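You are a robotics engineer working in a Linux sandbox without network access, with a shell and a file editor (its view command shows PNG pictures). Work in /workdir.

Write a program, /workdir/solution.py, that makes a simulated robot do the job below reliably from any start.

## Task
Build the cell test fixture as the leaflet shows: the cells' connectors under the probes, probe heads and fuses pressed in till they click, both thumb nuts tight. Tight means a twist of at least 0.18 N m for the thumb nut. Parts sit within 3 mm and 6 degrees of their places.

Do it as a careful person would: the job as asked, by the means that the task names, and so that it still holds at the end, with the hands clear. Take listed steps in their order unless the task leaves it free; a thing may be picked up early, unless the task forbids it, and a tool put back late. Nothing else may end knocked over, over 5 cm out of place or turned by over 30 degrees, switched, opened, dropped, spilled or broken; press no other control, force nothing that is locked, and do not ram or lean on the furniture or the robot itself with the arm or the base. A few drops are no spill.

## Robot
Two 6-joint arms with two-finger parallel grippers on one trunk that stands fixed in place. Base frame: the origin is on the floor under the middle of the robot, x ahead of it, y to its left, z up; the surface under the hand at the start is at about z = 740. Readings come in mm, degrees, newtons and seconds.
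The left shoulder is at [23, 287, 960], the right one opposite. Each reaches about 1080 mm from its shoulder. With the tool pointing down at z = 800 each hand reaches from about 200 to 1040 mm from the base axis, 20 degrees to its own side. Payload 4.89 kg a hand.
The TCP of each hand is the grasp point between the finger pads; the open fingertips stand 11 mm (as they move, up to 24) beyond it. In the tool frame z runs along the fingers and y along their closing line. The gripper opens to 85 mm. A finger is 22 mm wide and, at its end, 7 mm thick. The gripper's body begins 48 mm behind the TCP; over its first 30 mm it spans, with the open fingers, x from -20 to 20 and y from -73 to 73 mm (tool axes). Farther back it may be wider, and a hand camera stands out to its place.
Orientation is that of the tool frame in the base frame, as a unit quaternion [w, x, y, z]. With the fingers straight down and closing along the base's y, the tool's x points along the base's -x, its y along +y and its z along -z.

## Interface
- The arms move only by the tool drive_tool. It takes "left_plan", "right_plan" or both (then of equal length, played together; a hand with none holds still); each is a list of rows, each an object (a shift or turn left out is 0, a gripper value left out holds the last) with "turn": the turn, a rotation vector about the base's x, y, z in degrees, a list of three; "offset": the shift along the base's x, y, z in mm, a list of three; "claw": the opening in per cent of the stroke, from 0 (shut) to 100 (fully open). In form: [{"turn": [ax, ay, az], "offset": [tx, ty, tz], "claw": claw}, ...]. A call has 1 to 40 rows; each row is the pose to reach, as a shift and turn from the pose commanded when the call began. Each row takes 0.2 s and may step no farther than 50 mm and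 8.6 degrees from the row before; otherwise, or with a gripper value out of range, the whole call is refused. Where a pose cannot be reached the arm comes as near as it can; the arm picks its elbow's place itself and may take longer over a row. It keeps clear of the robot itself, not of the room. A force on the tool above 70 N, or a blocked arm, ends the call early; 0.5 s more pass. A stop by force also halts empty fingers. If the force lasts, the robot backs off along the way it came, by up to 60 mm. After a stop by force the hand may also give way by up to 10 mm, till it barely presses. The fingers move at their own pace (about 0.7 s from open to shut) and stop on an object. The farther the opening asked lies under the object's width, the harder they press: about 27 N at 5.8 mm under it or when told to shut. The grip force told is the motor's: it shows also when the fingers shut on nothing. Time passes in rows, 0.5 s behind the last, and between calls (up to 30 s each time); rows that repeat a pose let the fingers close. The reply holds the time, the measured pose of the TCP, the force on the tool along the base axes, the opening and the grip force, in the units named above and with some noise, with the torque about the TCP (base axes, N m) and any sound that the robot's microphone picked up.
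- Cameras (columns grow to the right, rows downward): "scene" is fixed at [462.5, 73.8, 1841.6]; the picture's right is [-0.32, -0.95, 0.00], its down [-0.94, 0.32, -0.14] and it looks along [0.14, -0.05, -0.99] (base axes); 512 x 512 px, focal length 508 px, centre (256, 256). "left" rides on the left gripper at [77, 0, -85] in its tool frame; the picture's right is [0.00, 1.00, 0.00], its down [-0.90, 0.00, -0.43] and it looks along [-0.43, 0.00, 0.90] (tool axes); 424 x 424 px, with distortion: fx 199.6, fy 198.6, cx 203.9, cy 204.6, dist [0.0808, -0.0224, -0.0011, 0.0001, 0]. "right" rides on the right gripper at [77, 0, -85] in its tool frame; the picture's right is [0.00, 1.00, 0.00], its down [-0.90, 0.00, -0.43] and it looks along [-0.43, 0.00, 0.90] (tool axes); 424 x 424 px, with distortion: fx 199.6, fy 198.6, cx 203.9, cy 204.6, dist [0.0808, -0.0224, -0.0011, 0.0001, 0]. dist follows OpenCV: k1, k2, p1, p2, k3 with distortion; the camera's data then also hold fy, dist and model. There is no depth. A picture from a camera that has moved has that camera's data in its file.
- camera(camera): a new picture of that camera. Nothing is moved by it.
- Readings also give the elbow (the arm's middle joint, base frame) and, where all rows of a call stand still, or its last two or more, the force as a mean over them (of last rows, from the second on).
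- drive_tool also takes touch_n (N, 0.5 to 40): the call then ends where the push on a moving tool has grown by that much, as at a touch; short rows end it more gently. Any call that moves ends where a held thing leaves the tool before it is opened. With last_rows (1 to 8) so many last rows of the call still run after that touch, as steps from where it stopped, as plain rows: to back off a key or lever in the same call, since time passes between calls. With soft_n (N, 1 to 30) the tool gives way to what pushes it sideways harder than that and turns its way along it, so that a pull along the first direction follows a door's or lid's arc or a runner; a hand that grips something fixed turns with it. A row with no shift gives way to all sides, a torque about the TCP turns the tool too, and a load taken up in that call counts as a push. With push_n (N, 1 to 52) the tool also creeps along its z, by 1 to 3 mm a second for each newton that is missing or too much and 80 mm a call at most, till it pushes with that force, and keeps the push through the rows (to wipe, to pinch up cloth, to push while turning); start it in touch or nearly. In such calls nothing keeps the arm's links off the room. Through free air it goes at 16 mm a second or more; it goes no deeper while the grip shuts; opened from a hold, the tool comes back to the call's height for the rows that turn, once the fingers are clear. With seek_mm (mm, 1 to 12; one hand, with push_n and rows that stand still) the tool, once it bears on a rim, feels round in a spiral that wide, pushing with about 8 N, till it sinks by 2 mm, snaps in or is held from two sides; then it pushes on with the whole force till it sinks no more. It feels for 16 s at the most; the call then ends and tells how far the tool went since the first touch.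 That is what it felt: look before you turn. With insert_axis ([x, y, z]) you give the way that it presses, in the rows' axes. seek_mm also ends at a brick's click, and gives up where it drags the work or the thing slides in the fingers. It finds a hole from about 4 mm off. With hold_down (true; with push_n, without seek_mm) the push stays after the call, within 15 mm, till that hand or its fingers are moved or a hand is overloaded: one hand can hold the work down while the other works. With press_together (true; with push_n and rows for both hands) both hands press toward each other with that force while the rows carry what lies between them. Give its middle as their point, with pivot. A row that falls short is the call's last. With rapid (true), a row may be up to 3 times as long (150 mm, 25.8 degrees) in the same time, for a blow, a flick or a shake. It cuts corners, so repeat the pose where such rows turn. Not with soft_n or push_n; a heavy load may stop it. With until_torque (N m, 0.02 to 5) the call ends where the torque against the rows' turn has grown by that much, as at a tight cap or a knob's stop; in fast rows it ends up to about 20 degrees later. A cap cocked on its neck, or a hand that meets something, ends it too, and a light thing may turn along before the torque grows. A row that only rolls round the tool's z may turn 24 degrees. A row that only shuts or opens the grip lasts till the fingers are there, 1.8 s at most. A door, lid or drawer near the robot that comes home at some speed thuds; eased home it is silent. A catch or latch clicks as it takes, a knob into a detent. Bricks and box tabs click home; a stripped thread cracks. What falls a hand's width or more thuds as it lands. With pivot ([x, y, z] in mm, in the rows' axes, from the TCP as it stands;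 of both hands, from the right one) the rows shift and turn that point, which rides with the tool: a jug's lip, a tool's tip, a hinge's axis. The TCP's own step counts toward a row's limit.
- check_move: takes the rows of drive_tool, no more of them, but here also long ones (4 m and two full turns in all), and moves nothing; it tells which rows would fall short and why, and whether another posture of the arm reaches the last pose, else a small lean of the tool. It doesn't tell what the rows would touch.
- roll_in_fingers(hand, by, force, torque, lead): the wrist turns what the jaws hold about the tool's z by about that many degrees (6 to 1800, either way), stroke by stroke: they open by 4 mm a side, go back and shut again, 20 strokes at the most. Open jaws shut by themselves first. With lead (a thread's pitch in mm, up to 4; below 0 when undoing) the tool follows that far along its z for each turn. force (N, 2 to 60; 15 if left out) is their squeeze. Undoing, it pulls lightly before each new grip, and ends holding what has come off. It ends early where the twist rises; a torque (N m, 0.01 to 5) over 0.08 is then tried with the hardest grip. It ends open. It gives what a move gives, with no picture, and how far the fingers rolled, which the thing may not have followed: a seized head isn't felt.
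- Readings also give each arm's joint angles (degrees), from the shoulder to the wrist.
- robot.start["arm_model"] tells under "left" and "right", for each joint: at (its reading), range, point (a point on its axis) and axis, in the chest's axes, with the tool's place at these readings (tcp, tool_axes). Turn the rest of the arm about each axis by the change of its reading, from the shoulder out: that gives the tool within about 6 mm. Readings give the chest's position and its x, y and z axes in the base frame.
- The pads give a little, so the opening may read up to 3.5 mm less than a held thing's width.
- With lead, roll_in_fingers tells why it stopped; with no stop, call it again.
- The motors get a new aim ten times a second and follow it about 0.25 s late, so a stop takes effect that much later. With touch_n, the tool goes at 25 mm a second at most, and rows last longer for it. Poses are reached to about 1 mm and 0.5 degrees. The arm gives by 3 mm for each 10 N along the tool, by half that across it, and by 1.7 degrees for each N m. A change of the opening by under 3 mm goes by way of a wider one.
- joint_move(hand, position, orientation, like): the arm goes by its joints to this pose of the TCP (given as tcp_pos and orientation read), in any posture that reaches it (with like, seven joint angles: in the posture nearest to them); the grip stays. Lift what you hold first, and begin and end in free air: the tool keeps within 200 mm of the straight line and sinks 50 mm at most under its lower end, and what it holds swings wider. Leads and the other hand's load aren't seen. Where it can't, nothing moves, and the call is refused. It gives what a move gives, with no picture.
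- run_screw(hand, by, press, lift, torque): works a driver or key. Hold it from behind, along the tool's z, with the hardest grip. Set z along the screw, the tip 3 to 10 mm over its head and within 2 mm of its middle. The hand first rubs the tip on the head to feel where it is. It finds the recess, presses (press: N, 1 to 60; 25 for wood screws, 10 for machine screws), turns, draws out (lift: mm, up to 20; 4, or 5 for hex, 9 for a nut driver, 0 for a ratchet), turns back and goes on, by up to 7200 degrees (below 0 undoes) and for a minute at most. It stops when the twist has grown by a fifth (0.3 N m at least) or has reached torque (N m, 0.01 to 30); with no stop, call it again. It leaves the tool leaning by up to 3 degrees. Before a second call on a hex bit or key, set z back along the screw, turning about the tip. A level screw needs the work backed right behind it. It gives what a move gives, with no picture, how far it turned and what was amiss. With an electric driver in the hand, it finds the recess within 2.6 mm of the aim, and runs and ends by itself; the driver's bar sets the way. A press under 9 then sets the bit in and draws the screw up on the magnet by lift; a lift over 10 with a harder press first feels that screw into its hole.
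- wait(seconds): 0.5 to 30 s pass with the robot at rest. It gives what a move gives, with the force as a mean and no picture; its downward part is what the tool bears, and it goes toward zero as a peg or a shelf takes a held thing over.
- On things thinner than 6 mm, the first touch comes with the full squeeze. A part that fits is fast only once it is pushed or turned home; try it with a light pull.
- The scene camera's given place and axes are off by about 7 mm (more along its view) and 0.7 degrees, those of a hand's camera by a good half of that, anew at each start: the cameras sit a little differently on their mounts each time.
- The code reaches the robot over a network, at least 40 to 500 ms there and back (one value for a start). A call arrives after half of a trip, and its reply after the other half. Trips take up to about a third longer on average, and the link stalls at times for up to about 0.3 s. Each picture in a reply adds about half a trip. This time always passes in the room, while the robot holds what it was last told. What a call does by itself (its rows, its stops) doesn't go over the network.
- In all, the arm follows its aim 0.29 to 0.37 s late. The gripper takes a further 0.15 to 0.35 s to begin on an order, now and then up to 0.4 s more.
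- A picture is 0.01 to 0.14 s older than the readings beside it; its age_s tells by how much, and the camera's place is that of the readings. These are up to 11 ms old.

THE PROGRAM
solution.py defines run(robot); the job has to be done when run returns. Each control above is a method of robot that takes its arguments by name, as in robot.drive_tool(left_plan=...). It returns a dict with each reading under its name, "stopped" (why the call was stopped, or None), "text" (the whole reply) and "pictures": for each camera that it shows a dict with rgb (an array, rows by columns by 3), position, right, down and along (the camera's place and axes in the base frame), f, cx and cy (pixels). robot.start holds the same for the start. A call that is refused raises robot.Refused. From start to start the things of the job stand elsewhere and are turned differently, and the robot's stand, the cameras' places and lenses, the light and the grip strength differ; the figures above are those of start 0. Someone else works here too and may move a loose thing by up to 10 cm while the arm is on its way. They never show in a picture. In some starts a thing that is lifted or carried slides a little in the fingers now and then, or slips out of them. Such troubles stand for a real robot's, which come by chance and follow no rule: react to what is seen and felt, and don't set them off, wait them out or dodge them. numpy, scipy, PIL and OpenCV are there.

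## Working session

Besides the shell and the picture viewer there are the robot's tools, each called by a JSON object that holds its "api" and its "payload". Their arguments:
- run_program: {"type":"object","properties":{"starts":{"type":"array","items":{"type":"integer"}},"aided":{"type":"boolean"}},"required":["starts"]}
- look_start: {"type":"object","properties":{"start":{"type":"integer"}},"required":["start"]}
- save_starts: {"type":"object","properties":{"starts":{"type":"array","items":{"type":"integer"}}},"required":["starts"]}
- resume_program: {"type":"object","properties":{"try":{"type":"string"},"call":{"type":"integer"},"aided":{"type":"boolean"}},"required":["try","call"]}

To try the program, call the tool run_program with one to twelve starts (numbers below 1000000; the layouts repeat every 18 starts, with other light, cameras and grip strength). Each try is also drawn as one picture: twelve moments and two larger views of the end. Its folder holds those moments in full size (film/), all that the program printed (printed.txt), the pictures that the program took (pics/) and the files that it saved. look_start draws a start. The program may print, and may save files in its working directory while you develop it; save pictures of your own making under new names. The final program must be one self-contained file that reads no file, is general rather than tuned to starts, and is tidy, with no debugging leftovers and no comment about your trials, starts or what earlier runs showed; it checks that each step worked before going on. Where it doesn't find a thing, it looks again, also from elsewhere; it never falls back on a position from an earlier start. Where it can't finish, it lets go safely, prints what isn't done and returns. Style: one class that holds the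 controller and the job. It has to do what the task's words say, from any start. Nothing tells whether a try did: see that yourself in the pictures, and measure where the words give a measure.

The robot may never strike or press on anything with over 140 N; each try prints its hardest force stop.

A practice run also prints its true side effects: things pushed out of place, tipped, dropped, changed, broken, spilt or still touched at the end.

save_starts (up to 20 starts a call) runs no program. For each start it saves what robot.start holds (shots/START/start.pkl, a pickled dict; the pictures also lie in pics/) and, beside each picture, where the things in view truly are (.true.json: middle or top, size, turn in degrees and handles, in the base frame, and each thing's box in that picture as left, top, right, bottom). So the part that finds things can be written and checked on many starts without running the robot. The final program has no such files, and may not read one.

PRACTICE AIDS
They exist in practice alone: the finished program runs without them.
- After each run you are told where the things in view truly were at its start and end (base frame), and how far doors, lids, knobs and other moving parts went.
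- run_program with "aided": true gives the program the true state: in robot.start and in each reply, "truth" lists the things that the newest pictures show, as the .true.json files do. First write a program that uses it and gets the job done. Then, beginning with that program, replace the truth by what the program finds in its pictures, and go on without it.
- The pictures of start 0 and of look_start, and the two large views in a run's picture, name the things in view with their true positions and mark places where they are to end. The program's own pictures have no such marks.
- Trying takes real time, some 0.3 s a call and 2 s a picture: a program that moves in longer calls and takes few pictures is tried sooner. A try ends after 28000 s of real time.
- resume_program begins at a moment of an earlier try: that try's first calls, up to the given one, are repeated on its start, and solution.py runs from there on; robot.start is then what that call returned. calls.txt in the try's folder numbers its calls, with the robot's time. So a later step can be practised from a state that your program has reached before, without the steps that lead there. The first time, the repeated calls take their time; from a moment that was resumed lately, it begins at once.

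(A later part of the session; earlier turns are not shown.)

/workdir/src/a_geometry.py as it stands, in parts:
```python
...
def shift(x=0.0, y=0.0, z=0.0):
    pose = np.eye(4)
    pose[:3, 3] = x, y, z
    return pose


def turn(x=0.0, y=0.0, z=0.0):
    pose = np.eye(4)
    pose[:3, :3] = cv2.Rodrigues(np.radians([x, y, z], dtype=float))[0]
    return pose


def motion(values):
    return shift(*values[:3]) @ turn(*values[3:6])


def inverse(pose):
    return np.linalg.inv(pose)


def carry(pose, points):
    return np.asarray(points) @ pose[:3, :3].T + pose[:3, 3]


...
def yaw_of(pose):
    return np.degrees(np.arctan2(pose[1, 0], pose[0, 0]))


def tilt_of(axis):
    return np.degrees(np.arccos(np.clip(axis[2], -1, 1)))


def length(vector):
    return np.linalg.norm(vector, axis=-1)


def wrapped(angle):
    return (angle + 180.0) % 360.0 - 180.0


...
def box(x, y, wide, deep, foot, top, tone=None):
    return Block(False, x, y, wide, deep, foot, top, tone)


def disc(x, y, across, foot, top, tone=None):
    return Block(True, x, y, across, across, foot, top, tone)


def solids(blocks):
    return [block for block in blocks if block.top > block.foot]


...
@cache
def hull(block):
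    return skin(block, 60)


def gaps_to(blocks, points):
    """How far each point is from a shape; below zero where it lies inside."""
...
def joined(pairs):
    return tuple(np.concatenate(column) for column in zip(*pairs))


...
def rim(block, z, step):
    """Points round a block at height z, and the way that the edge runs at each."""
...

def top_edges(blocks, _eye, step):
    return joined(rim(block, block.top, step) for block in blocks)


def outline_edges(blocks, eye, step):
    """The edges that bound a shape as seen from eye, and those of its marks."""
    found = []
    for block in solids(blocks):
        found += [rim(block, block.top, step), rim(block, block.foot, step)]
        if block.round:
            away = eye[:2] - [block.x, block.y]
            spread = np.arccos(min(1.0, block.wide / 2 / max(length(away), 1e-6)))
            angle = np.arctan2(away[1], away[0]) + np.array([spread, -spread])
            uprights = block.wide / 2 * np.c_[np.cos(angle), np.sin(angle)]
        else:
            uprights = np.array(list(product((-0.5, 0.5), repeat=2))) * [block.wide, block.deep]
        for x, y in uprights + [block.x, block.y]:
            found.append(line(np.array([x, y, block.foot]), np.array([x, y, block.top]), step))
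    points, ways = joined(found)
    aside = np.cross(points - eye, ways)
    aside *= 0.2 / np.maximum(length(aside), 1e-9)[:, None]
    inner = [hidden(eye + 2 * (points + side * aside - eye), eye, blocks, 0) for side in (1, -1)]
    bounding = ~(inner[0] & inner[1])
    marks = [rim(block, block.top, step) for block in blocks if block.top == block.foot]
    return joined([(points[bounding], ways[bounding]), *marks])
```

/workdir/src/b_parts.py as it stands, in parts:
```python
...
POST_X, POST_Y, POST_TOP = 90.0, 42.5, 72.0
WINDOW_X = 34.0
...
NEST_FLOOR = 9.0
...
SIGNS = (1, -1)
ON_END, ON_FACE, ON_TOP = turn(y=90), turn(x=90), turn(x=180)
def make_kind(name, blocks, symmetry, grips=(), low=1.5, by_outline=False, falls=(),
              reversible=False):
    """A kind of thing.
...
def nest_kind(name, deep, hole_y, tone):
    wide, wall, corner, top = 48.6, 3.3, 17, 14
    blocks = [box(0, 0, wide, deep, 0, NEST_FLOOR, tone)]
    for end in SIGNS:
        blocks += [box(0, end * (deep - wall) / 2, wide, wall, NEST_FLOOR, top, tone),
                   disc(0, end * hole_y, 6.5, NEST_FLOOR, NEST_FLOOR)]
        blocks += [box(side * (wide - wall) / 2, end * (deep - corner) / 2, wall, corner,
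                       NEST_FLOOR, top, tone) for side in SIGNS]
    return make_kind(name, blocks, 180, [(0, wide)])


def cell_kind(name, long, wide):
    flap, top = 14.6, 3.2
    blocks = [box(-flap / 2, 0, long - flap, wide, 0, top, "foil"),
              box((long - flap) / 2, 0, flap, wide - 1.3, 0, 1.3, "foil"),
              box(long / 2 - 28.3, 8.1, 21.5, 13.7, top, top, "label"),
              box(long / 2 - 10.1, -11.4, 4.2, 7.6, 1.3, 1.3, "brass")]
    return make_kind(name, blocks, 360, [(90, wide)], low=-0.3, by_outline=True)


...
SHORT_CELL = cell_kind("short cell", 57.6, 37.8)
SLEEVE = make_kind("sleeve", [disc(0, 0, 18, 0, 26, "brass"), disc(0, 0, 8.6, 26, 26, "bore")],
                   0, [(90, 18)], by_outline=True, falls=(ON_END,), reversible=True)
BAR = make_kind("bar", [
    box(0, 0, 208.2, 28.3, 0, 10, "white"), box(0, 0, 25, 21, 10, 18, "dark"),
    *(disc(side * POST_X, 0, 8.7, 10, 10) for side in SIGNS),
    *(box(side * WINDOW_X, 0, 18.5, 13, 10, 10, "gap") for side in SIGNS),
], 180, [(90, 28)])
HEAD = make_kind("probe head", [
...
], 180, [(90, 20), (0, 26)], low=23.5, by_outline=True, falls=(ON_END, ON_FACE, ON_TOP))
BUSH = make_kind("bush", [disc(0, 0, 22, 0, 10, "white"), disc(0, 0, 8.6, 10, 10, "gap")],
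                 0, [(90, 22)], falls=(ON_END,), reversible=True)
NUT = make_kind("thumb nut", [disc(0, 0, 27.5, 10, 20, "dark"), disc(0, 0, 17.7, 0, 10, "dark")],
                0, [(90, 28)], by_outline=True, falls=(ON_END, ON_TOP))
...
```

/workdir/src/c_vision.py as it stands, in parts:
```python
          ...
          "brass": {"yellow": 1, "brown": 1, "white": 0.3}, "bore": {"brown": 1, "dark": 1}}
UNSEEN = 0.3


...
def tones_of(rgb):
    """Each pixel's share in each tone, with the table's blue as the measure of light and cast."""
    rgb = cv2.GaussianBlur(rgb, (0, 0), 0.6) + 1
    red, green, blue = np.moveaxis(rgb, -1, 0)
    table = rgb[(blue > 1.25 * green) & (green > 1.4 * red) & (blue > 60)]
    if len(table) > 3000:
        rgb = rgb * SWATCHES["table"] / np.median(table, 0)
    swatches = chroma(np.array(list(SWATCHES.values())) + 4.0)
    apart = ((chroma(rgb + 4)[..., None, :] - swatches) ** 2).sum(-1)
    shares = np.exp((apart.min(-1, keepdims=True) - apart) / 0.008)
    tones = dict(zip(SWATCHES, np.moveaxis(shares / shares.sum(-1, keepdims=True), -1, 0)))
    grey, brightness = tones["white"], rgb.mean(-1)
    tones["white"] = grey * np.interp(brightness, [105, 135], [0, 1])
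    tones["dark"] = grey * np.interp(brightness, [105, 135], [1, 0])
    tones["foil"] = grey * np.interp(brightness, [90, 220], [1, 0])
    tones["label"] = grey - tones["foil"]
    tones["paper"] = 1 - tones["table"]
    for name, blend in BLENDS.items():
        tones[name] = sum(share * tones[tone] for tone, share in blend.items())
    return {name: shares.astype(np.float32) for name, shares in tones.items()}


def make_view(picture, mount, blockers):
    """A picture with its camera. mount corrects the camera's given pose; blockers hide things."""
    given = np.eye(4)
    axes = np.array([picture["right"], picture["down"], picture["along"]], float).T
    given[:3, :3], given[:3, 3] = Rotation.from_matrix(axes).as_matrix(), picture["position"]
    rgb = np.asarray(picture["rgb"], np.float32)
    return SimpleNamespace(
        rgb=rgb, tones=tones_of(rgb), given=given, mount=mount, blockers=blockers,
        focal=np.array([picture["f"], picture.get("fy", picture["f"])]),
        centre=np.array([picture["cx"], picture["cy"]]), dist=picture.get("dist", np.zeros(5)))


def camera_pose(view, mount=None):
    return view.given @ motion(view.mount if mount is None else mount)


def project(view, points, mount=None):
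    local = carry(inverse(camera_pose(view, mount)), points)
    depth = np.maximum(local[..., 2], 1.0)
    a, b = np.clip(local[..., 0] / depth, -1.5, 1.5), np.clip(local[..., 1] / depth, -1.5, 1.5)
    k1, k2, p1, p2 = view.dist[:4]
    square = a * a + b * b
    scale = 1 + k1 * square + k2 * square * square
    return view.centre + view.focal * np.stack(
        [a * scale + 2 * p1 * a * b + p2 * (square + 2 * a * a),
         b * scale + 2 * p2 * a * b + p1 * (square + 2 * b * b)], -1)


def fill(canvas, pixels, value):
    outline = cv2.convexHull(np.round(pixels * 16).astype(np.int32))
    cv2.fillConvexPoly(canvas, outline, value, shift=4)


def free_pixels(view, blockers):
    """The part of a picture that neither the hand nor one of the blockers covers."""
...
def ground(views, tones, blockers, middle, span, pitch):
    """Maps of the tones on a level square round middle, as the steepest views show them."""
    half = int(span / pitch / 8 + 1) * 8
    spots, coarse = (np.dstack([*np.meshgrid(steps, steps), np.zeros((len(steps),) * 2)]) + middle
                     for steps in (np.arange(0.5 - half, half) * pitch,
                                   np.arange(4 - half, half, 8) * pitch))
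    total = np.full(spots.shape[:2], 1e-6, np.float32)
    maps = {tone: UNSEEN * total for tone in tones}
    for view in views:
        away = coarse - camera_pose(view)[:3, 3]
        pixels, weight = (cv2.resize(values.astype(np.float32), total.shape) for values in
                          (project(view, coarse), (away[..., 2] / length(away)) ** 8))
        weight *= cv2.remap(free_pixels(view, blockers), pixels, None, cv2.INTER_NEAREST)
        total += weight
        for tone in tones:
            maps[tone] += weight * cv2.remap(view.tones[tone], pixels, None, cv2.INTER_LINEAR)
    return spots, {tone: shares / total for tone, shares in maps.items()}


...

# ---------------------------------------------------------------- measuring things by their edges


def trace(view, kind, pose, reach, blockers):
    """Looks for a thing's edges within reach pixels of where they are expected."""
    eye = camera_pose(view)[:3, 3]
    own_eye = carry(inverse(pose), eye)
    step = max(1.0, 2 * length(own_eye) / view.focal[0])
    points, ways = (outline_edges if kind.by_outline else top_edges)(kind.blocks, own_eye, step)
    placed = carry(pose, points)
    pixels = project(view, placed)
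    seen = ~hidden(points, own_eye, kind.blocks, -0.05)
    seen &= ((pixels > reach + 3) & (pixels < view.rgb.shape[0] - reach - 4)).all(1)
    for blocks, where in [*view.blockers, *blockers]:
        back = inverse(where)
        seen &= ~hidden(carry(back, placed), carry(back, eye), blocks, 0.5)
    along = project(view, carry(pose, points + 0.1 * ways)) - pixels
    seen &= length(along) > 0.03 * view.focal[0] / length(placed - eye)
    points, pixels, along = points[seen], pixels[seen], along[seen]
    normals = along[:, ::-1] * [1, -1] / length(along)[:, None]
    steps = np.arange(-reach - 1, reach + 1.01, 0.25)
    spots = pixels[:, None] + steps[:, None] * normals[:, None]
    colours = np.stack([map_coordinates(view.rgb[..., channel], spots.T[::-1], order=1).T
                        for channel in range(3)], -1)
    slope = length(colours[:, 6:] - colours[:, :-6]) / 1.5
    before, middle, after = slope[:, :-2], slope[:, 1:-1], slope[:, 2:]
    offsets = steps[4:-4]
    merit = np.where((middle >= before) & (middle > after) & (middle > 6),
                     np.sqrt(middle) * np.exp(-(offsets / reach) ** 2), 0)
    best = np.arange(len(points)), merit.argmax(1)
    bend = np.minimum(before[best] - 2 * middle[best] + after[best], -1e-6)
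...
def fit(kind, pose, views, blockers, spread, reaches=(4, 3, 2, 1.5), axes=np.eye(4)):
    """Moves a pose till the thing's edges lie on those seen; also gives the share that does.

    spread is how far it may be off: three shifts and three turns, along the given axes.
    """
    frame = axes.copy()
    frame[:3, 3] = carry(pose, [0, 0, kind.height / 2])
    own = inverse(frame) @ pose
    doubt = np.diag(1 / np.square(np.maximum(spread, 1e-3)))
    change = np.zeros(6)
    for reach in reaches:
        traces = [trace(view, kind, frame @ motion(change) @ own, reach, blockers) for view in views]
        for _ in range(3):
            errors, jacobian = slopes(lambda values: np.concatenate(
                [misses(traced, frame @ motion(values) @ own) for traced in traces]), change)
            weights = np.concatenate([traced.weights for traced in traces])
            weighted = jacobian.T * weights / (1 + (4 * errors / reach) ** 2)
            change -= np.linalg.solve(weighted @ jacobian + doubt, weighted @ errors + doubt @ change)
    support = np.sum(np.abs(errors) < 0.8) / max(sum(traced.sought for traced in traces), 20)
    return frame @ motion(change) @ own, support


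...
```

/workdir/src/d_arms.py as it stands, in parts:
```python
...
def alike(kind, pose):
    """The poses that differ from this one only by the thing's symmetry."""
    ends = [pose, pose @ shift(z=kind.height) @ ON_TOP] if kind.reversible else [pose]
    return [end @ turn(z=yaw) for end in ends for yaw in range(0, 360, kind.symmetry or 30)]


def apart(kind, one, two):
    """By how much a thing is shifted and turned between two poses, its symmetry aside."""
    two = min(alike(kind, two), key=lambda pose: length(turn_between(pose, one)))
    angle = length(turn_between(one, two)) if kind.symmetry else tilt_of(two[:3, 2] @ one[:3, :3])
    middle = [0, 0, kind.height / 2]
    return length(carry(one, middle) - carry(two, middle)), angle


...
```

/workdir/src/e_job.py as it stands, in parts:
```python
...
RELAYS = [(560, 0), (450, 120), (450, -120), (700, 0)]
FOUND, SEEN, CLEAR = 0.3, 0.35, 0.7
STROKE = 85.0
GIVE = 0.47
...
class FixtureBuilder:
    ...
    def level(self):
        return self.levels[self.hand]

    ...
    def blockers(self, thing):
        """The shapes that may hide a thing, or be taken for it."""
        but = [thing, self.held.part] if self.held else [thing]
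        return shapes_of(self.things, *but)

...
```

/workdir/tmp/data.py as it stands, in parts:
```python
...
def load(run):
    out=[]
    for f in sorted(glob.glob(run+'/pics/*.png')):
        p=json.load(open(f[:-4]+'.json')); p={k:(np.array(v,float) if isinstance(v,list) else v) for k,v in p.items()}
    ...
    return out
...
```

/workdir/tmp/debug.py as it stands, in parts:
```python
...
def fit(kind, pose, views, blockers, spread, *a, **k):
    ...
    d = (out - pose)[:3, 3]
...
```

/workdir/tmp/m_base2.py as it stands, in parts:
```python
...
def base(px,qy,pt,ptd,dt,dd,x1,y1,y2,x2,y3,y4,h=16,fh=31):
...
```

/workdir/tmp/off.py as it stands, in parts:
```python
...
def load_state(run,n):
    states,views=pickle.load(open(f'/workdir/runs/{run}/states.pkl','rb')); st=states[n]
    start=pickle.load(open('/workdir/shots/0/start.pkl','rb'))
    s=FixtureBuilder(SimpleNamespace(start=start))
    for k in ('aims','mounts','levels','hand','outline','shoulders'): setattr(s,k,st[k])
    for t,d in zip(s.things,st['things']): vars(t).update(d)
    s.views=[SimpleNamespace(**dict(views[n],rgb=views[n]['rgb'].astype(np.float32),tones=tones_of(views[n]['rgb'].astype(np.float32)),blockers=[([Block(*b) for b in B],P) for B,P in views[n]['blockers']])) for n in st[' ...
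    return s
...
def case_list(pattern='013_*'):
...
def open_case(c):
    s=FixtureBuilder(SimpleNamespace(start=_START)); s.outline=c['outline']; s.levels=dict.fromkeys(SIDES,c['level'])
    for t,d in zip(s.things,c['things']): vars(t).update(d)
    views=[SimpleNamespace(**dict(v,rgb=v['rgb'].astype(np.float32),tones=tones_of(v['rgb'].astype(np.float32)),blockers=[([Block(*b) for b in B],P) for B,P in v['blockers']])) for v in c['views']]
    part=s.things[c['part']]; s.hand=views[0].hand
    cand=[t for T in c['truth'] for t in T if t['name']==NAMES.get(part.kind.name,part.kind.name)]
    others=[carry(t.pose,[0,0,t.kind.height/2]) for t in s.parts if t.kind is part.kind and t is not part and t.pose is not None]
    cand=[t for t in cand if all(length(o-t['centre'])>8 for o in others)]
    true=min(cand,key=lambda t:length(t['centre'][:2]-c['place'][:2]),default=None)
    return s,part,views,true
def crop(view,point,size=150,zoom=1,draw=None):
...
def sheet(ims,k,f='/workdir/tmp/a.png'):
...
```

View /workdir/tmp/a.png

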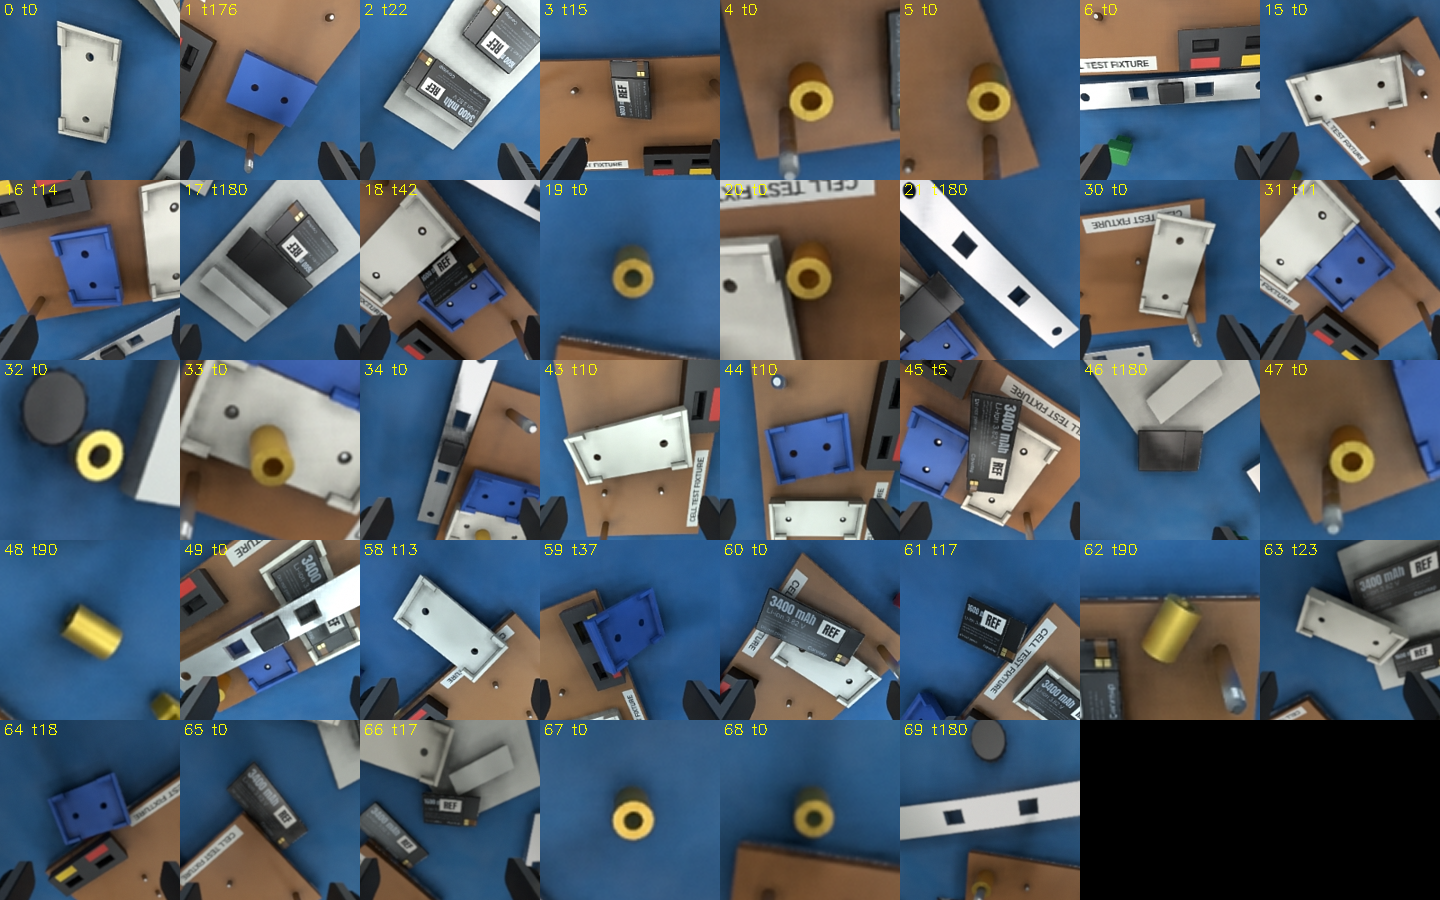

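```bash
cd /workdir && cp -r src tmp/src_v2 && python3 - <<'E'
s=open('src/a_geometry.py').read()
old=s[s.index('def top_edges'):s.index('def outline_edges')]
s=s.replace(old,'''def face_edges(blocks, eye, step):
    """The edges round those level faces of a shape that are turned toward eye."""
    return joined(rim(block, block.top if eye[2] > 0 else block.foot, step) for block in blocks)


''')
s=s.replace('''@cache
def hull(''','''def facets(blocks, step):
    """Patches all over a shape's surface: their middles, their areas as normals, and their tones."""
    points, areas = [], []
    for block in solids(blocks):
        size = np.array([block.wide, block.deep, block.top - block.foot])
        counts = np.ceil(size / step).astype(int)
        for axis, sign in product(range(3), (1, -1)):
            ranges = [[sign] if index == axis else (2 * np.arange(count) + 1) / count - 1
                      for index, count in enumerate(counts)]
            unit = np.array(list(product(*ranges)))
            normals = np.tile(sign * np.eye(3)[axis], (len(unit), 1))
            if block.round:
                flat = unit[:, :2]
                flat *= (np.abs(flat).max(1) / np.maximum(length(flat), 1e-9))[:, None]
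                normals = np.pi / 4 * (normals if axis == 2 else unit * [1, 1, 0])
            points.append(unit * size / 2 + [block.x, block.y, (block.top + block.foot) / 2])
            areas.append(normals * size.prod() / size[axis] / len(unit))
    points, areas = np.concatenate(points), np.concatenate(areas)
    outer = gaps_to(blocks, points + 0.1 * areas / length(areas)[:, None]) > 0
    tones = np.full(len(points), None)
    for block in blocks:
        tones[gaps_to([block._replace(top=block.top + 0.01)], points) < 0.02] = block.tone
    return points[outer], areas[outer], tones[outer]


@cache
def hull(''')
open('src/a_geometry.py','w').write(s)

s=open('src/b_parts.py').read()
s=s.replace('''        blocks += [box(0, end * (deep - wall) / 2, wide, wall, NEST_FLOOR, top, tone),
                   disc(0, end * hole_y, 6.5, NEST_FLOOR, NEST_FLOOR)]
''','''        blocks += [box(0, end * (deep - wall) / 2, wide, wall, NEST_FLOOR, top, tone),
                   *(disc(0, end * hole_y, 6.5, z, z) for z in (0, NEST_FLOOR))]
''').replace('return make_kind(name, blocks, 180, [(0, wide)])','return make_kind(name, blocks, 180, [(0, wide)], falls=(ON_TOP,))')
s=s.replace('low=-0.3, by_outline=True)','low=-0.3, by_outline=True,\n                     falls=(ON_TOP,))')
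s=s.replace('''    *(disc(side * POST_X, 0, 8.7, 10, 10) for side in SIGNS),
    *(box(side * WINDOW_X, 0, 18.5, 13, 10, 10, "gap") for side in SIGNS),
], 180, [(90, 28)])''','''    *(disc(side * POST_X, 0, 8.7, z, z) for side in SIGNS for z in (0, 10)),
    *(box(side * WINDOW_X, 0, 18.5, 13, z, z, "gap") for side in SIGNS for z in (0, 10)),
], 180, [(90, 28)], falls=(ON_TOP,))''')
s=s.replace('''[disc(0, 0, 18, 0, 26, "brass"), disc(0, 0, 8.6, 26, 26, "bore")],
                   0,''','''[disc(0, 0, 18, 0, 26, "brass"),
                              *(disc(0, 0, 8.6, z, z, "bore") for z in (0, 26))],
                   0,''')
s=s.replace('''[disc(0, 0, 22, 0, 10, "white"), disc(0, 0, 8.6, 10, 10, "gap")],
''','''[disc(0, 0, 22, 0, 10, "white"),
                          *(disc(0, 0, 8.6, z, z, "gap") for z in (0, 10))],
''')
open('src/b_parts.py','w').write(s)

s=open('src/c_vision.py').read()
s=s.replace('return {name: shares.astype(np.float32) for name, shares in tones.items()}','return {name: np.uint8(255 * shares.clip(0, 1) + 0.5) for name, shares in tones.items()}')
s=s.replace('''    rgb = cv2.GaussianBlur(rgb, (0, 0), 0.6) + 1''','''    rgb = cv2.GaussianBlur(np.float32(rgb), (0, 0), 0.6) + 1''')
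s=s.replace('''"""Each pixel's share in each tone, with the table's blue as the measure of light and cast."""''','''"""Each pixel's share (0 to 255) in each tone. The table's blue tells the light and the cast."""''')
s=s.replace('np.asarray(picture["rgb"], np.float32)','np.asarray(picture["rgb"], np.uint8)')
s=s.replace('maps[tone] += weight * cv2.remap','maps[tone] += weight / 255 * cv2.remap')
s=s.replace('''    colours = np.stack([map_coordinates(view.rgb[..., channel], spots.T[::-1], order=1).T''','''    colours = np.stack([map_coordinates(view.rgb[..., channel], spots.T[::-1], float, 1).T''')
s=s.replace('''    points, ways = (outline_edges if kind.by_outline else top_edges)(kind.blocks, own_eye, step)
''','''    by_outline = kind.by_outline or abs(pose[2, 2]) < 0.7
    points, ways = (outline_edges if by_outline else face_edges)(kind.blocks, own_eye, step)
''')
s=s.replace('''# ---------------------------------------------------------------- measuring things by their edges
''','''def evidence(view, tone, known):
    """How much each pixel speaks for or against a new thing of this tone among the known things."""
    explained, covered = np.zeros((2, *view.rgb.shape[:2]), np.float32)
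    for blocks, pose in known:
        for block in blocks:
            pixels = project(view, carry(pose, hull(block)))
            fill(covered, pixels, 1)
            if block.tone in (None, "paper", tone, *LOOKALIKES.get(tone, ())):
                fill(explained, pixels, 1)
    explained, covered = (cv2.dilate(area, np.ones((5, 5))) for area in (explained, covered))
    speaks_for = view.tones[TELLTALES.get(tone, tone)] * (1 - 0.9 * explained)
    speaks_against = (255 - view.tones[tone]) * (1 - 0.5 * covered)
    return np.pad(free_pixels(view, []) * (speaks_for - speaks_against) / 255, 1)


def pose_scorer(kind, views, known):
    """A function that tells for many poses at once how many mm2 of the views speak for each."""
    points, areas, tones = facets(kind.blocks, max(3.5, kind.radius / 12))
    names = sorted({tone for tone in tones if tone in views[0].tones})
    toned = np.isin(tones, names)
    points, areas = np.float32(points[toned]), np.float32(areas[toned])
    layers = np.array([names.index(tone) for tone in tones[toned]])
    maps = [np.array([evidence(view, tone, known) for tone in names]) for view in views]

    def score(poses):
        total = np.zeros(len(poses))
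        for view, layered in zip(views, maps):
            local = np.float32(inverse(camera_pose(view)) @ poses)
            own_eyes = -np.einsum("pij,pi->pj", local[:, :3, :3], local[:, :3, 3])
            sight = own_eyes - points.mean(0)
            facing = np.maximum(sight / length(sight)[:, None] @ areas.T, 0)
            pixels = pixels_of(view, np.swapaxes(local[:, :3, :3] @ points.T + local[:, :3, 3:], 1, 2))
            columns, rows = np.moveaxis(np.clip(pixels + 1.5, 0, len(layered[0]) - 1).astype(int), -1, 0)
            total += (facing * layered[layers, rows, columns]).sum(1)
        return total / len(views)

    return score


def jolted(poses, middle, shifts, turns):
    """Poses after shifts and turns along their own axes, about their point middle."""
    change = np.tile(np.eye(4), (len(poses), 1, 1))
    change[:, :3, :3] = Rotation.from_rotvec(turns).as_matrix()
    change[:, :3, 3] = middle + shifts - change[:, :3, :3] @ middle
    return poses @ change


def likely_poses(kind, score, place, span, random):
    """Poses of a thing near a place that score well, best first, whichever way up it may be."""
    middle = kind.body.mean(0)
    levers = np.sqrt(kind.body.var(0).sum() - kind.body.var(0))
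    corners = np.concatenate([hull(block) for block in solids(kind.blocks)])

    def rated(poses):
        lowest = (poses[:, 2, :3] @ corners.T).min(1) + poses[:, 2, 3]
        poses[:, 2, 3] += np.clip(place[2] - lowest, 0, None)
        return np.concatenate([score(batch) for batch in np.array_split(poses, len(poses) // 200 + 1)])

    count = int(np.clip(60 * (span / kind.radius) ** 2, 3000, 15000))
    poses = np.array([
        shift(*place + random.uniform([-span, -span, 0], [span, span, 50]))
        @ turn(z=random.uniform(0, 360)) @ kind.stances[index % len(kind.stances)]
        for index in range(count)])
    poses = poses[np.argsort(-rated(poses))]
    for kept, sizes in ((120, np.geomspace(0.4 * levers.max(), 2, 10)), (30, np.geomspace(3, 0.4, 14))):
        poses = poses[:kept]
        for size in sizes:
            steps = size * random.normal(size=(kept, 16, 6)) * random.uniform(size=(kept, 16, 6))
            steps[:, 0] = 0
            steps = steps.reshape(-1, 6)
            trials = jolted(np.repeat(poses, 16, 0), middle, steps[:, :3], steps[:, 3:] / levers)
            scores = rated(trials).reshape(kept, 16)
            poses = trials.reshape(kept, 16, 4, 4)[np.arange(kept), scores.argmax(1)]
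        poses = poses[np.argsort(-scores.max(1))]
    return poses


# ---------------------------------------------------------------- measuring things by their edges
''')
s=s.replace('''def project(view, points, mount=None):
    local = carry(inverse(camera_pose(view, mount)), points)
    depth''','''def project(view, points, mount=None):
    return pixels_of(view, carry(inverse(camera_pose(view, mount)), points))


def pixels_of(view, local):
    depth''').replace('k1, k2, p1, p2 = view.dist[:4]','k1, k2, p1, p2 = map(float, view.dist[:4])')
s=s.replace('UNSEEN = 0.3\n','''TELLTALES = {"brass": "yellow", "bore": "yellow", "foil": "dark", "label": "white"}
LOOKALIKES = {"brass": ("yellow",), "yellow": ("brass",), "foil": ("dark",), "dark": ("foil", "gap"),
              "white": ("label",), "label": ("white",)}
UNSEEN = 0.3
''')
open('src/c_vision.py','w').write(s)
E
sed -i "s/rgb=v\['rgb'\].astype(np.float32),/rgb=v['rgb'],/; s/rgb=views\[n\]\['rgb'\].astype(np.float32),/rgb=views[n]['rgb'],/" tmp/off.py; sed -i "s/rgb=views\[n\]\['rgb'\].astype(np.float32), /rgb=views[n]['rgb'], /" tmp/debug.py
cat > tmp/t_loc.py <<'E'
exec(open('/workdir/tmp/off.py').read())
import time
C=case_list(); ids=[int(a) for a in sys.argv[1:]] or range(len(C))
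for i in ids:
    c=C[i]; s,part,views,true=open_case(c); kind=part.kind; t0=time.time()
    score=pose_scorer(kind,views,s.blockers(part)); P=likely_poses(kind,score,np.array([*c['place'][:2],s.level()]),170,np.random.default_rng(0)); t1=time.time()
    sc=score(P); mid=lambda q:carry(q,[0,0,kind.height/2])
    q,sup=fit(kind,P[0],views,s.blockers(part),[4,4,4,15,15,15],(5,4,3,2,1.5))
    print(i,kind.name,'t',true['tilt'],f'| {sc[0]:.0f} d {length(mid(P[0])-true["centre"]):.1f} t{tilt_of(P[0][:3,2]):.0f} | sup {sup:.2f} {score(q[None])[0]:.0f} d {length(mid(q)-true["centre"]):.1f} t{tilt_of(q[:3,2]):.0f} | {t1-t0:.1f}s {time.time()-t1:.1f}s',flush=True)
E
(python3 tmp/t_loc.py $(seq 0 2 77) > tmp/o1 2>&1 & python3 tmp/t_loc.py $(seq 1 2 77) > tmp/o2 2>&1; wait); sort -n tmp/o1 tmp/o2
```

```text
0 long nest t 0 | 4461 d 2.5 t1 | sup 0.90 4326 d 1.7 t0 | 5.8s 0.2s
1 short nest t 176 | 2349 d 1.3 t177 | sup 0.88 2330 d 0.9 t176 | 7.4s 0.2s
2 long cell t 22 | 1276 d 6.5 t172 | sup 0.81 1192 d 2.7 t164 | 2.6s 0.1s
3 short cell t 15 | 1471 d 1.4 t15 | sup 0.87 1472 d 1.4 t17 | 2.3s 0.1s
4 sleeve t 0 | 375 d 2.2 t0 | sup 0.94 369 d 1.2 t0 | 2.0s 0.1s
5 sleeve t 0 | 374 d 2.2 t2 | sup 0.89 361 d 1.0 t1 | 1.8s 0.1s
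6 bar t 0 | 3727 d 5.0 t13 | sup 0.92 3546 d 1.5 t1 | 1.1s 0.2s
7 probe head t 70 | 698 d 1.1 t66 | sup 0.80 657 d 0.5 t71 | 1.4s 0.1s
8 probe head t 90 | 598 d 1.8 t93 | sup 0.84 574 d 2.0 t91 | 1.5s 0.1s
9 bush t 0 | 322 d 4.1 t21 | sup 1.00 269 d 1.3 t1 | 1.5s 0.1s
10 bush t 0 | 278 d 3.6 t19 | sup 1.00 231 d 1.0 t0 | 1.7s 0.1s
11 thumb nut t 0 | 618 d 146.6 t2 | sup 0.18 614 d 147.5 t2 | 3.0s 0.1s
12 thumb nut t 0 | 570 d 4.6 t26 | sup 0.83 566 d 2.1 t12 | 3.0s 0.1s
13 red fuse t 9 | 493 d 4.2 t10 | sup 0.87 418 d 0.8 t11 | 2.1s 0.1s
14 yellow fuse t 90 | 331 d 11.5 t138 | sup 0.53 309 d 11.5 t141 | 2.2s 0.2s
15 long nest t 0 | 4344 d 2.1 t177 | sup 0.65 4202 d 4.0 t176 | 5.9s 0.4s
16 short nest t 14 | 2124 d 2.7 t16 | sup 0.85 2051 d 1.1 t14 | 8.3s 0.2s
17 long cell t 180 | 2880 d 3.5 t180 | sup 0.92 2778 d 1.1 t179 | 3.3s 0.2s
18 short cell t 42 | 1240 d 3.2 t151 | sup 0.73 1104 d 1.3 t138 | 2.6s 0.2s
19 sleeve t 0 | 135 d 2.0 t5 | sup 0.92 119 d 1.0 t0 | 3.0s 0.1s
20 sleeve t 0 | 409 d 3.6 t7 | sup 0.90 394 d 0.9 t1 | 2.8s 0.1s
21 bar t 180 | 3245 d 26.4 t166 | sup 0.66 1839 d 25.2 t180 | 1.6s 0.3s
22 probe head t 90 | 508 d 10.6 t169 | sup 0.42 481 d 9.5 t166 | 2.3s 0.2s
23 probe head t 5 | 629 d 1.3 t3 | sup 0.79 606 d 1.1 t4 | 2.1s 0.2s
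24 bush t 0 | 286 d 4.8 t27 | sup 0.99 233 d 1.3 t1 | 1.9s 0.1s
25 bush t 180 | 178 d 108.5 t67 | sup 0.38 167 d 109.5 t71 | 2.1s 0.1s
26 thumb nut t 180 | 542 d 5.3 t56 | sup 0.66 503 d 6.5 t38 | 3.2s 0.2s
27 thumb nut t 130 | 517 d 71.1 t56 | sup 0.23 478 d 72.2 t53 | 3.0s 0.1s
28 red fuse t 180 | 532 d 2.1 t179 | sup 0.77 503 d 1.4 t179 | 2.1s 0.1s
29 yellow fuse t 90 | 375 d 10.9 t177 | sup 0.57 405 d 8.3 t172 | 2.1s 0.1s
30 long nest t 0 | 4073 d 2.0 t2 | sup 0.93 3982 d 1.2 t0 | 6.3s 0.3s
31 short nest t 11 | 2417 d 2.0 t12 | sup 0.79 2354 d 0.9 t10 | 8.1s 0.3s
32 sleeve t 0 | 248 d 3.5 t10 | sup 0.95 200 d 2.0 t0 | 3.2s 0.1s
33 sleeve t 0 | 359 d 2.3 t2 | sup 0.96 349 d 1.4 t1 | 2.9s 0.1s
34 bar t 0 | 437 d 233.3 t63 | sup 0.35 441 d 234.5 t55 | 1.9s 0.2s
35 probe head t 90 | 445 d 11.0 t50 | sup 0.40 382 d 10.8 t35 | 2.1s 0.2s
36 probe head t 90 | 447 d 1.8 t104 | sup 0.88 447 d 0.9 t91 | 2.2s 0.2s
37 bush t 0 | 350 d 170.0 t19 | sup 0.23 343 d 167.7 t21 | 2.0s 0.1s
38 bush t 160 | 178 d 110.7 t151 | sup 0.44 135 d 110.0 t158 | 2.1s 0.1s
39 thumb nut t 0 | 504 d 1.8 t10 | sup 0.92 478 d 1.2 t5 | 3.1s 0.1s
40 thumb nut t 0 | 449 d 5.9 t148 | sup 0.76 404 d 7.0 t156 | 2.8s 0.1s
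41 red fuse t 0 | 413 d 1.6 t2 | sup 0.66 391 d 0.7 t2 | 2.1s 0.1s
42 yellow fuse t 180 | 0 d 271.4 t0 | sup 0.00 0 d 271.4 t0 | 2.0s 0.1s
43 long nest t 10 | 4485 d 3.2 t170 | sup 0.86 4320 d 5.5 t170 | 6.4s 0.3s
44 short nest t 10 | 2545 d 1.8 t11 | sup 0.85 2517 d 1.0 t9 | 7.2s 0.2s
45 long cell t 5 | 2397 d 5.1 t176 | sup 0.77 2297 d 1.9 t173 | 3.0s 0.2s
46 short cell t 180 | 1908 d 1.3 t176 | sup 0.89 1853 d 1.7 t179 | 2.9s 0.2s
47 sleeve t 0 | 329 d 2.3 t5 | sup 0.91 323 d 0.6 t0 | 3.0s 0.1s
48 sleeve t 90 | 220 d 4.9 t107 | sup 0.75 227 d 3.0 t102 | 3.0s 0.1s
49 bar t 0 | 3352 d 2.0 t5 | sup 0.84 3087 d 1.5 t0 | 1.7s 0.2s
50 probe head t 90 | 668 d 1.6 t85 | sup 0.79 623 d 1.4 t91 | 2.2s 0.1s
51 probe head t 90 | 684 d 1.7 t102 | sup 0.82 670 d 0.9 t92 | 1.9s 0.1s
52 bush t 0 | 281 d 4.0 t26 | sup 1.00 248 d 0.6 t0 | 1.9s 0.1s
53 bush t 0 | 322 d 4.4 t24 | sup 1.00 258 d 0.6 t1 | 1.9s 0.2s
54 thumb nut t 0 | 370 d 3.1 t35 | sup 0.71 335 d 1.4 t20 | 2.8s 0.1s
55 thumb nut t 0 | 637 d 1.6 t23 | sup 0.91 605 d 1.1 t12 | 2.6s 0.1s
56 red fuse t 0 | 495 d 1.0 t4 | sup 0.80 462 d 1.9 t1 | 2.0s 0.1s
57 yellow fuse t 90 | 516 d 2.9 t90 | sup 0.77 482 d 1.4 t90 | 2.0s 0.1s
58 long nest t 13 | 3798 d 2.4 t169 | sup 0.71 3681 d 3.2 t171 | 5.4s 0.3s
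59 short nest t 37 | 2462 d 1.5 t37 | sup 0.70 2442 d 1.6 t38 | 8.1s 0.2s
60 long cell t 0 | 2383 d 2.8 t6 | sup 0.90 2321 d 1.1 t1 | 3.6s 0.2s
61 short cell t 17 | 1297 d 1.1 t17 | sup 0.88 1292 d 0.9 t18 | 2.7s 0.1s
62 sleeve t 90 | 424 d 1.4 t89 | sup 0.85 411 d 1.2 t90 | 2.7s 0.1s
63 long nest t 23 | 2769 d 2.3 t22 | sup 0.88 2631 d 1.1 t22 | 6.6s 0.4s
64 short nest t 18 | 2700 d 2.0 t16 | sup 0.83 2641 d 0.8 t17 | 7.6s 0.2s
65 long cell t 0 | 1894 d 3.7 t11 | sup 0.59 1936 d 1.8 t5 | 3.4s 0.2s
66 short cell t 17 | 1283 d 1.0 t18 | sup 0.87 1267 d 1.3 t18 | 2.6s 0.2s
67 sleeve t 0 | 36 d 105.8 t96 | sup 0.01 35 d 106.1 t95 | 2.5s 0.1s
68 sleeve t 0 | 135 d 3.6 t13 | sup 0.60 98 d 4.1 t18 | 2.7s 0.1s
69 bar t 180 | 2772 d 32.2 t24 | sup 0.38 2164 d 32.8 t26 | 1.8s 0.3s
70 probe head t 180 | 369 d 2.4 t174 | sup 0.85 362 d 0.9 t177 | 2.1s 0.2s
71 probe head t 90 | 667 d 3.1 t77 | sup 0.78 660 d 0.3 t90 | 2.2s 0.2s
72 bush t 0 | 301 d 4.2 t24 | sup 1.00 249 d 0.7 t1 | 1.8s 0.1s
73 bush t 0 | 224 d 3.2 t8 | sup 1.00 190 d 1.2 t1 | 2.2s 0.1s
74 thumb nut t 0 | 525 d 2.2 t11 | sup 0.97 511 d 0.9 t4 | 2.3s 0.1s
75 thumb nut t 0 | 484 d 3.7 t22 | sup 0.84 464 d 1.2 t18 | 2.4s 0.1s
76 red fuse t 180 | 401 d 1.1 t176 | sup 0.66 373 d 1.1 t180 | 2.3s 0.2s
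77 yellow fuse t 90 | 455 d 1.5 t89 | sup 0.72 465 d 0.7 t95 | 1.9s 0.1s
```

```bash
cd /workdir && python3 - <<'E'
s=open('src/c_vision.py').read()
a=s.index('def evidence('); b=s.index('# ---------------------------------------------------------------- measuring things by their edges')
s=s[:a].rstrip()+'\n\n\n'+s[b:]
s=s.replace('''    support = np.sum(np.abs(errors) < 0.8) / max(sum(traced.sought for traced in traces), 20)
    return frame @ motion(change) @ own, support
''','''    sought = max(sum(traced.sought for traced in traces), 20)
    return Match(frame @ motion(change) @ own, np.sum(np.abs(errors) < 0.8) / sought, sought)
''').replace('''"""Moves a pose till the thing's edges lie on those seen; also gives the share that does.
''','''"""Moves a pose till the thing's edges lie on those seen.
''').replace('''by their edges

''','''by their edges

# A pose, the share of the thing's edge points that the pictures bear out, and their number.
Match = namedtuple("Match", "pose support count")

''')
s=s.rstrip()+'''


# ---------------------------------------------------------------- finding a thing however it lies


def evidence(view, tone, known):
    """How much each pixel speaks for or against a new thing of this tone among the known things."""
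    explained, covered = np.zeros((2, *view.rgb.shape[:2]), np.float32)
    for blocks, pose in known:
        for block in blocks:
            pixels = project(view, carry(pose, hull(block)))
            fill(covered, pixels, 1)
            if block.tone in (None, "paper", tone, *LOOKALIKES.get(tone, ())):
                fill(explained, pixels, 1)
    explained, covered = (cv2.dilate(area, np.ones((5, 5))) for area in (explained, covered))
    shares, telltale = view.tones[tone] / 255, view.tones[TELLTALES.get(tone, tone)] / 255
    values = np.where(covered, telltale * (1 - 0.85 * explained) - (1 - shares) / 2, 2 * shares - 1)
    return np.pad(np.where(free_pixels(view, []), values, -0.05), 1, constant_values=-0.05)


def pose_scorer(kind, views, known):
    """A function that tells, for many poses at once, how many mm2 of the views speak for each."""
    points, areas, tones = facets(kind.blocks, max(3.5, kind.radius / 8))
    names = sorted({tone for tone in tones if tone in views[0].tones})
    toned = np.isin(tones, names)
    points, areas = np.float32(points[toned].T), np.float32(areas[toned].T)
    layers = np.array([names.index(tone) for tone in tones[toned]])
    maps = [np.float32([evidence(view, tone, known) for tone in names]) for view in views]

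    def score(poses, least=-1):
        total = np.zeros(len(poses))
        for (view, values), first in product(zip(views, maps), range(0, len(poses), 200)):
            local = np.float32(inverse(camera_pose(view)) @ poses[first:first + 200])
            sight = -np.einsum("pij,pi->pj", local[:, :3, :3], local[:, :3, 3])
            facing = np.maximum(sight / length(sight)[:, None] @ areas, 0)
            pixels = pixels_of(view, np.swapaxes(local[:, :3, :3] @ points + local[:, :3, 3:], 1, 2))
            columns, rows = np.clip(pixels + 1.5, 0, values.shape[1] - 1).astype(int).T
            total[first:first + 200] += (facing * values[layers, rows.T, columns.T].clip(least)).sum(1)
        return total / len(views)

    return score


def climb(kind, score, poses, sizes, level, random):
    """Improves each pose by random steps of the given sizes. Gives the poses and their scores."""
    middle, spread = kind.body.mean(0), kind.body.var(0)
    corners = np.concatenate([hull(block) for block in solids(kind.blocks)])
    for size in sizes:
        steps = size * random.normal(size=(len(poses), 16, 6)) * random.random((len(poses), 16, 6))
        steps[:, 0] = 0
        shifts, turns = np.hsplit(steps.reshape(-1, 6), 2)
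        change = np.tile(np.eye(4), (len(shifts), 1, 1))
        change[:, :3, :3] = Rotation.from_rotvec(turns / np.sqrt(spread.sum() - spread)).as_matrix()
        change[:, :3, 3] = middle + shifts - change[:, :3, :3] @ middle
        trials = np.repeat(poses, 16, 0) @ change
        trials[:, 2, 3] = np.maximum(trials[:, 2, 3], level - (trials[:, 2, :3] @ corners.T).min(1))
        scores = score(trials).reshape(-1, 16)
        poses = trials[16 * np.arange(len(poses)) + scores.argmax(1)]
    return poses, scores.max(1)


def likely_poses(kind, score, place, span):
    """Poses within span of a place on the table that the tones speak for, in every stance."""
    random, middle = np.random.default_rng(0), shift(*-kind.body.mean(0))
    turns = np.array([[turn(z=yaw) @ shift(z=-stance[2, 3]) @ stance @ middle
                       for yaw in range(0, 360, 30)] for stance in kind.stances])
    count = int(np.clip(100 * (span / kind.radius) ** 2, 3000, 20000))
    spots = place + random.uniform([-span, -span, 2], [span, span, 70], (count, 3))
    poses = random.choice(turns.reshape(-1, 4, 4), count)
    poses[:, :3, 3] += spots
    promise = score(poses, least=0)
    enough, sizes = 0.3 * promise.max(), np.geomspace(0.25 * kind.radius, 1.5, 9)
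    for _ in range(6):
        if promise.max() <= enough:
            return
        spot = spots[promise.argmax()]
        promise[length((spots - spot)[:, :2]) < 12 + kind.radius / 2] = 0
        for seeds in shift(*spot) @ turns:
            poses, scores = climb(kind, score, seeds, sizes, place[2], random)
            poses, scores = climb(kind, score, poses[np.argsort(-scores)[:3]],
                                  np.geomspace(3, 0.4, 12), place[2], random)
            yield from poses[scores > 0]


def levelled(kind, pose):
    """The pose with the thing tipped into the stance that is nearest to it."""
    ups = [other[2, :3] for stance in kind.stances for other in alike(kind, stance)]
    if not kind.symmetry and abs(pose[2, 2]) < 0.7:
        ups = [pose[2, :3] * [1, 1, 0] / length(pose[2, :2])]
    up = pose[:3, :3] @ max(ups, key=lambda up: up @ pose[2, :3])
    axis, middle = np.cross(up, [0, 0, 1]), carry(pose, kind.body.mean(0))
    return shift(*middle) @ turn(*axis * tilt_of(up) / max(length(axis), 1e-9)) @ shift(*-middle) @ pose


def recognise(kind, views, known, place, span, guesses=()):
    """The match of a thing near a place that its tones and edges bear out best, if any does."""
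    score = pose_scorer(kind, views, known)
    best, tried = (0, None), []

    def consider(start, tilt, bonus):
        nonlocal best
        match = fit(kind, start, views, known, [4, 4, 4, tilt, tilt, 15], (5, 4, 3, 2, 1.5))
        merit = match.count * (match.support + bonus - 0.5) + score(match.pose[None])[0] / 20
        if match.support > CLEAR and merit > best[0]:
            best = merit, match
        return match

    middle = shift(*kind.body.mean(0))
    for pose in (*guesses, *likely_poses(kind, score, place, span)):
        for flip in (np.eye(4), ON_TOP, turn(y=180), turn(z=180)):
            start = pose @ middle @ flip @ inverse(middle)
            if all(max(np.divide(apart(kind, start, other), (3, 8))) > 1 for other in tried):
                tried.append(start)
                match = consider(start, 15, 0)
                if match.support < 0.4 and flip[0, 0] == flip[1, 1] == 1:
                    break
                if match.support > 0.5:
                    consider(levelled(kind, match.pose), 0, 0.06)
    return best[1]
'''
s=s.replace('UNSEEN = 0.3\n','UNSEEN = 0.3\nFOUND, CLEAR = 0.3, 0.55\n')
open('src/c_vision.py','w').write(s)
s=open('src/e_job.py').read()
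s=s.replace('FOUND, SEEN, CLEAR = 0.3, 0.35, 0.7\n','')
open('src/e_job.py','w').write(s)
E
cat > tmp/t_loc.py <<'E'
exec(open('/workdir/tmp/off.py').read())
import time
pat=os.environ.get('PAT','013_*'); C=case_list(pat); ids=[int(a) for a in sys.argv[1:]] or range(len(C)); os.makedirs('/workdir/tmp/loc',exist_ok=True)
for i in ids:
    c=C[i]; s,part,views,true=open_case(c); kind=part.kind; t0=time.time()
    m=recognise(kind,views,s.blockers(part),np.array([*c['place'][:2],s.level()]),170,[s.base.pose@part.seat])
    pickle.dump(m and tuple(m),open(f'/workdir/tmp/loc/{c["name"]}.pkl','wb'))
    if m is None or true is None: print(i,kind.name,'t',true and true['tilt'],'NONE' if m is None else 'no truth',f'{time.time()-t0:.0f}s BAD'); continue
    d=length(carry(m.pose,[0,0,kind.height/2])-true['centre']); t=tilt_of(m.pose[:3,2]); dt=abs(t-true['tilt'])
    if kind.reversible: dt=min(dt,abs(180-t-true['tilt']))
    dy=wrapped((yaw_of(m.pose)-true['yaw'])*360/kind.symmetry)*kind.symmetry/360 if kind.symmetry and not 45<t<135 else 0
    print(i,kind.name,'t',true['tilt'],f'| sup {m.support:.2f} n {m.count} d {d:.1f} t{t:.0f} dy {dy:.0f} | {time.time()-t0:.0f}s','BAD' if d>2.6 or dt>4 or abs(dy)>5 else '',flush=True)
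E
cat > tmp/loc.sh <<'E'
cd /workdir; N=${1:-77}
(python3 tmp/t_loc.py $(seq 0 2 $N) > tmp/o1 2>&1 & python3 tmp/t_loc.py $(seq 1 2 $N) > tmp/o2 2>&1; wait); sort -n tmp/o1 tmp/o2 | grep -v 's $'; echo sup; grep -hv BAD tmp/o1 tmp/o2 | grep -o 'sup [0-9.]*' | sort | head -12 | cut -c5- | tr '\n' ' '; echo time; grep -ho '[0-9]*s' tmp/o1 tmp/o2 | sort -n | tail -12 | tr '\n' ' '
E
time bash tmp/loc.sh
```

```text
11 thumb nut t 0 | sup 0.93 n 191 d 9.8 t180 dy 0 | 16s BAD
12 thumb nut t 0 | sup 0.85 n 172 d 8.7 t180 dy 0 | 26s BAD
13 red fuse t 9 | sup 0.84 n 106 d 2.5 t0 dy -1 | 19s BAD
25 bush t 180 | sup 0.57 n 30 d 141.1 t90 dy 0 | 9s BAD
27 thumb nut t 130 NONE 11s BAD
38 bush t 160 | sup 0.96 n 110 d 110.9 t180 dy 0 | 6s BAD
39 thumb nut t 0 | sup 0.91 n 182 d 8.9 t180 dy 0 | 10s BAD
54 thumb nut t 0 | sup 0.80 n 228 d 8.6 t180 dy 0 | 11s BAD
55 thumb nut t 0 | sup 0.90 n 209 d 9.1 t180 dy 0 | 14s BAD
74 thumb nut t 0 | sup 0.92 n 196 d 10.0 t180 dy 0 | 20s BAD
sup
0.64 0.66 0.70 0.70 0.71 0.75 0.75 0.75 0.76 0.76 0.77 0.78 time
16s 17s 17s 19s 19s 20s 21s 22s 24s 26s 29s 29s 
real	7m21.260s
user	13m55.051s
sys	0m5.026s
```

```bash
cd /workdir && cat > tmp/t_view.py <<'E'
exec(open('/workdir/tmp/off.py').read())
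C=case_list(os.environ.get('PAT','013_*')); ims=[]
for i in map(int,sys.argv[1:]):
    c=C[i]; s,part,views,true=open_case(c); size=200 if part.kind.radius>25 else 100
    f=f'/workdir/tmp/loc/{c["name"]}.pkl'; m=pickle.load(open(f,'rb')) if os.path.exists(f) else None
    for v in views[:3]:
        pts=None if not m else carry(m[0],trace(v,part.kind,m[0],3,s.blockers(part)).points)
        im=crop(v,true['centre'] if true else c['place'],size,240/size,pts if pts is not None and len(pts) else None); cv2.putText(im,f"{i}",(3,14),0,.5,(0,255,255),1); ims.append(im)
sheet(ims,6)
E
python3 tmp/t_view.py 25 27 38 13
```

```text
(no output)
```

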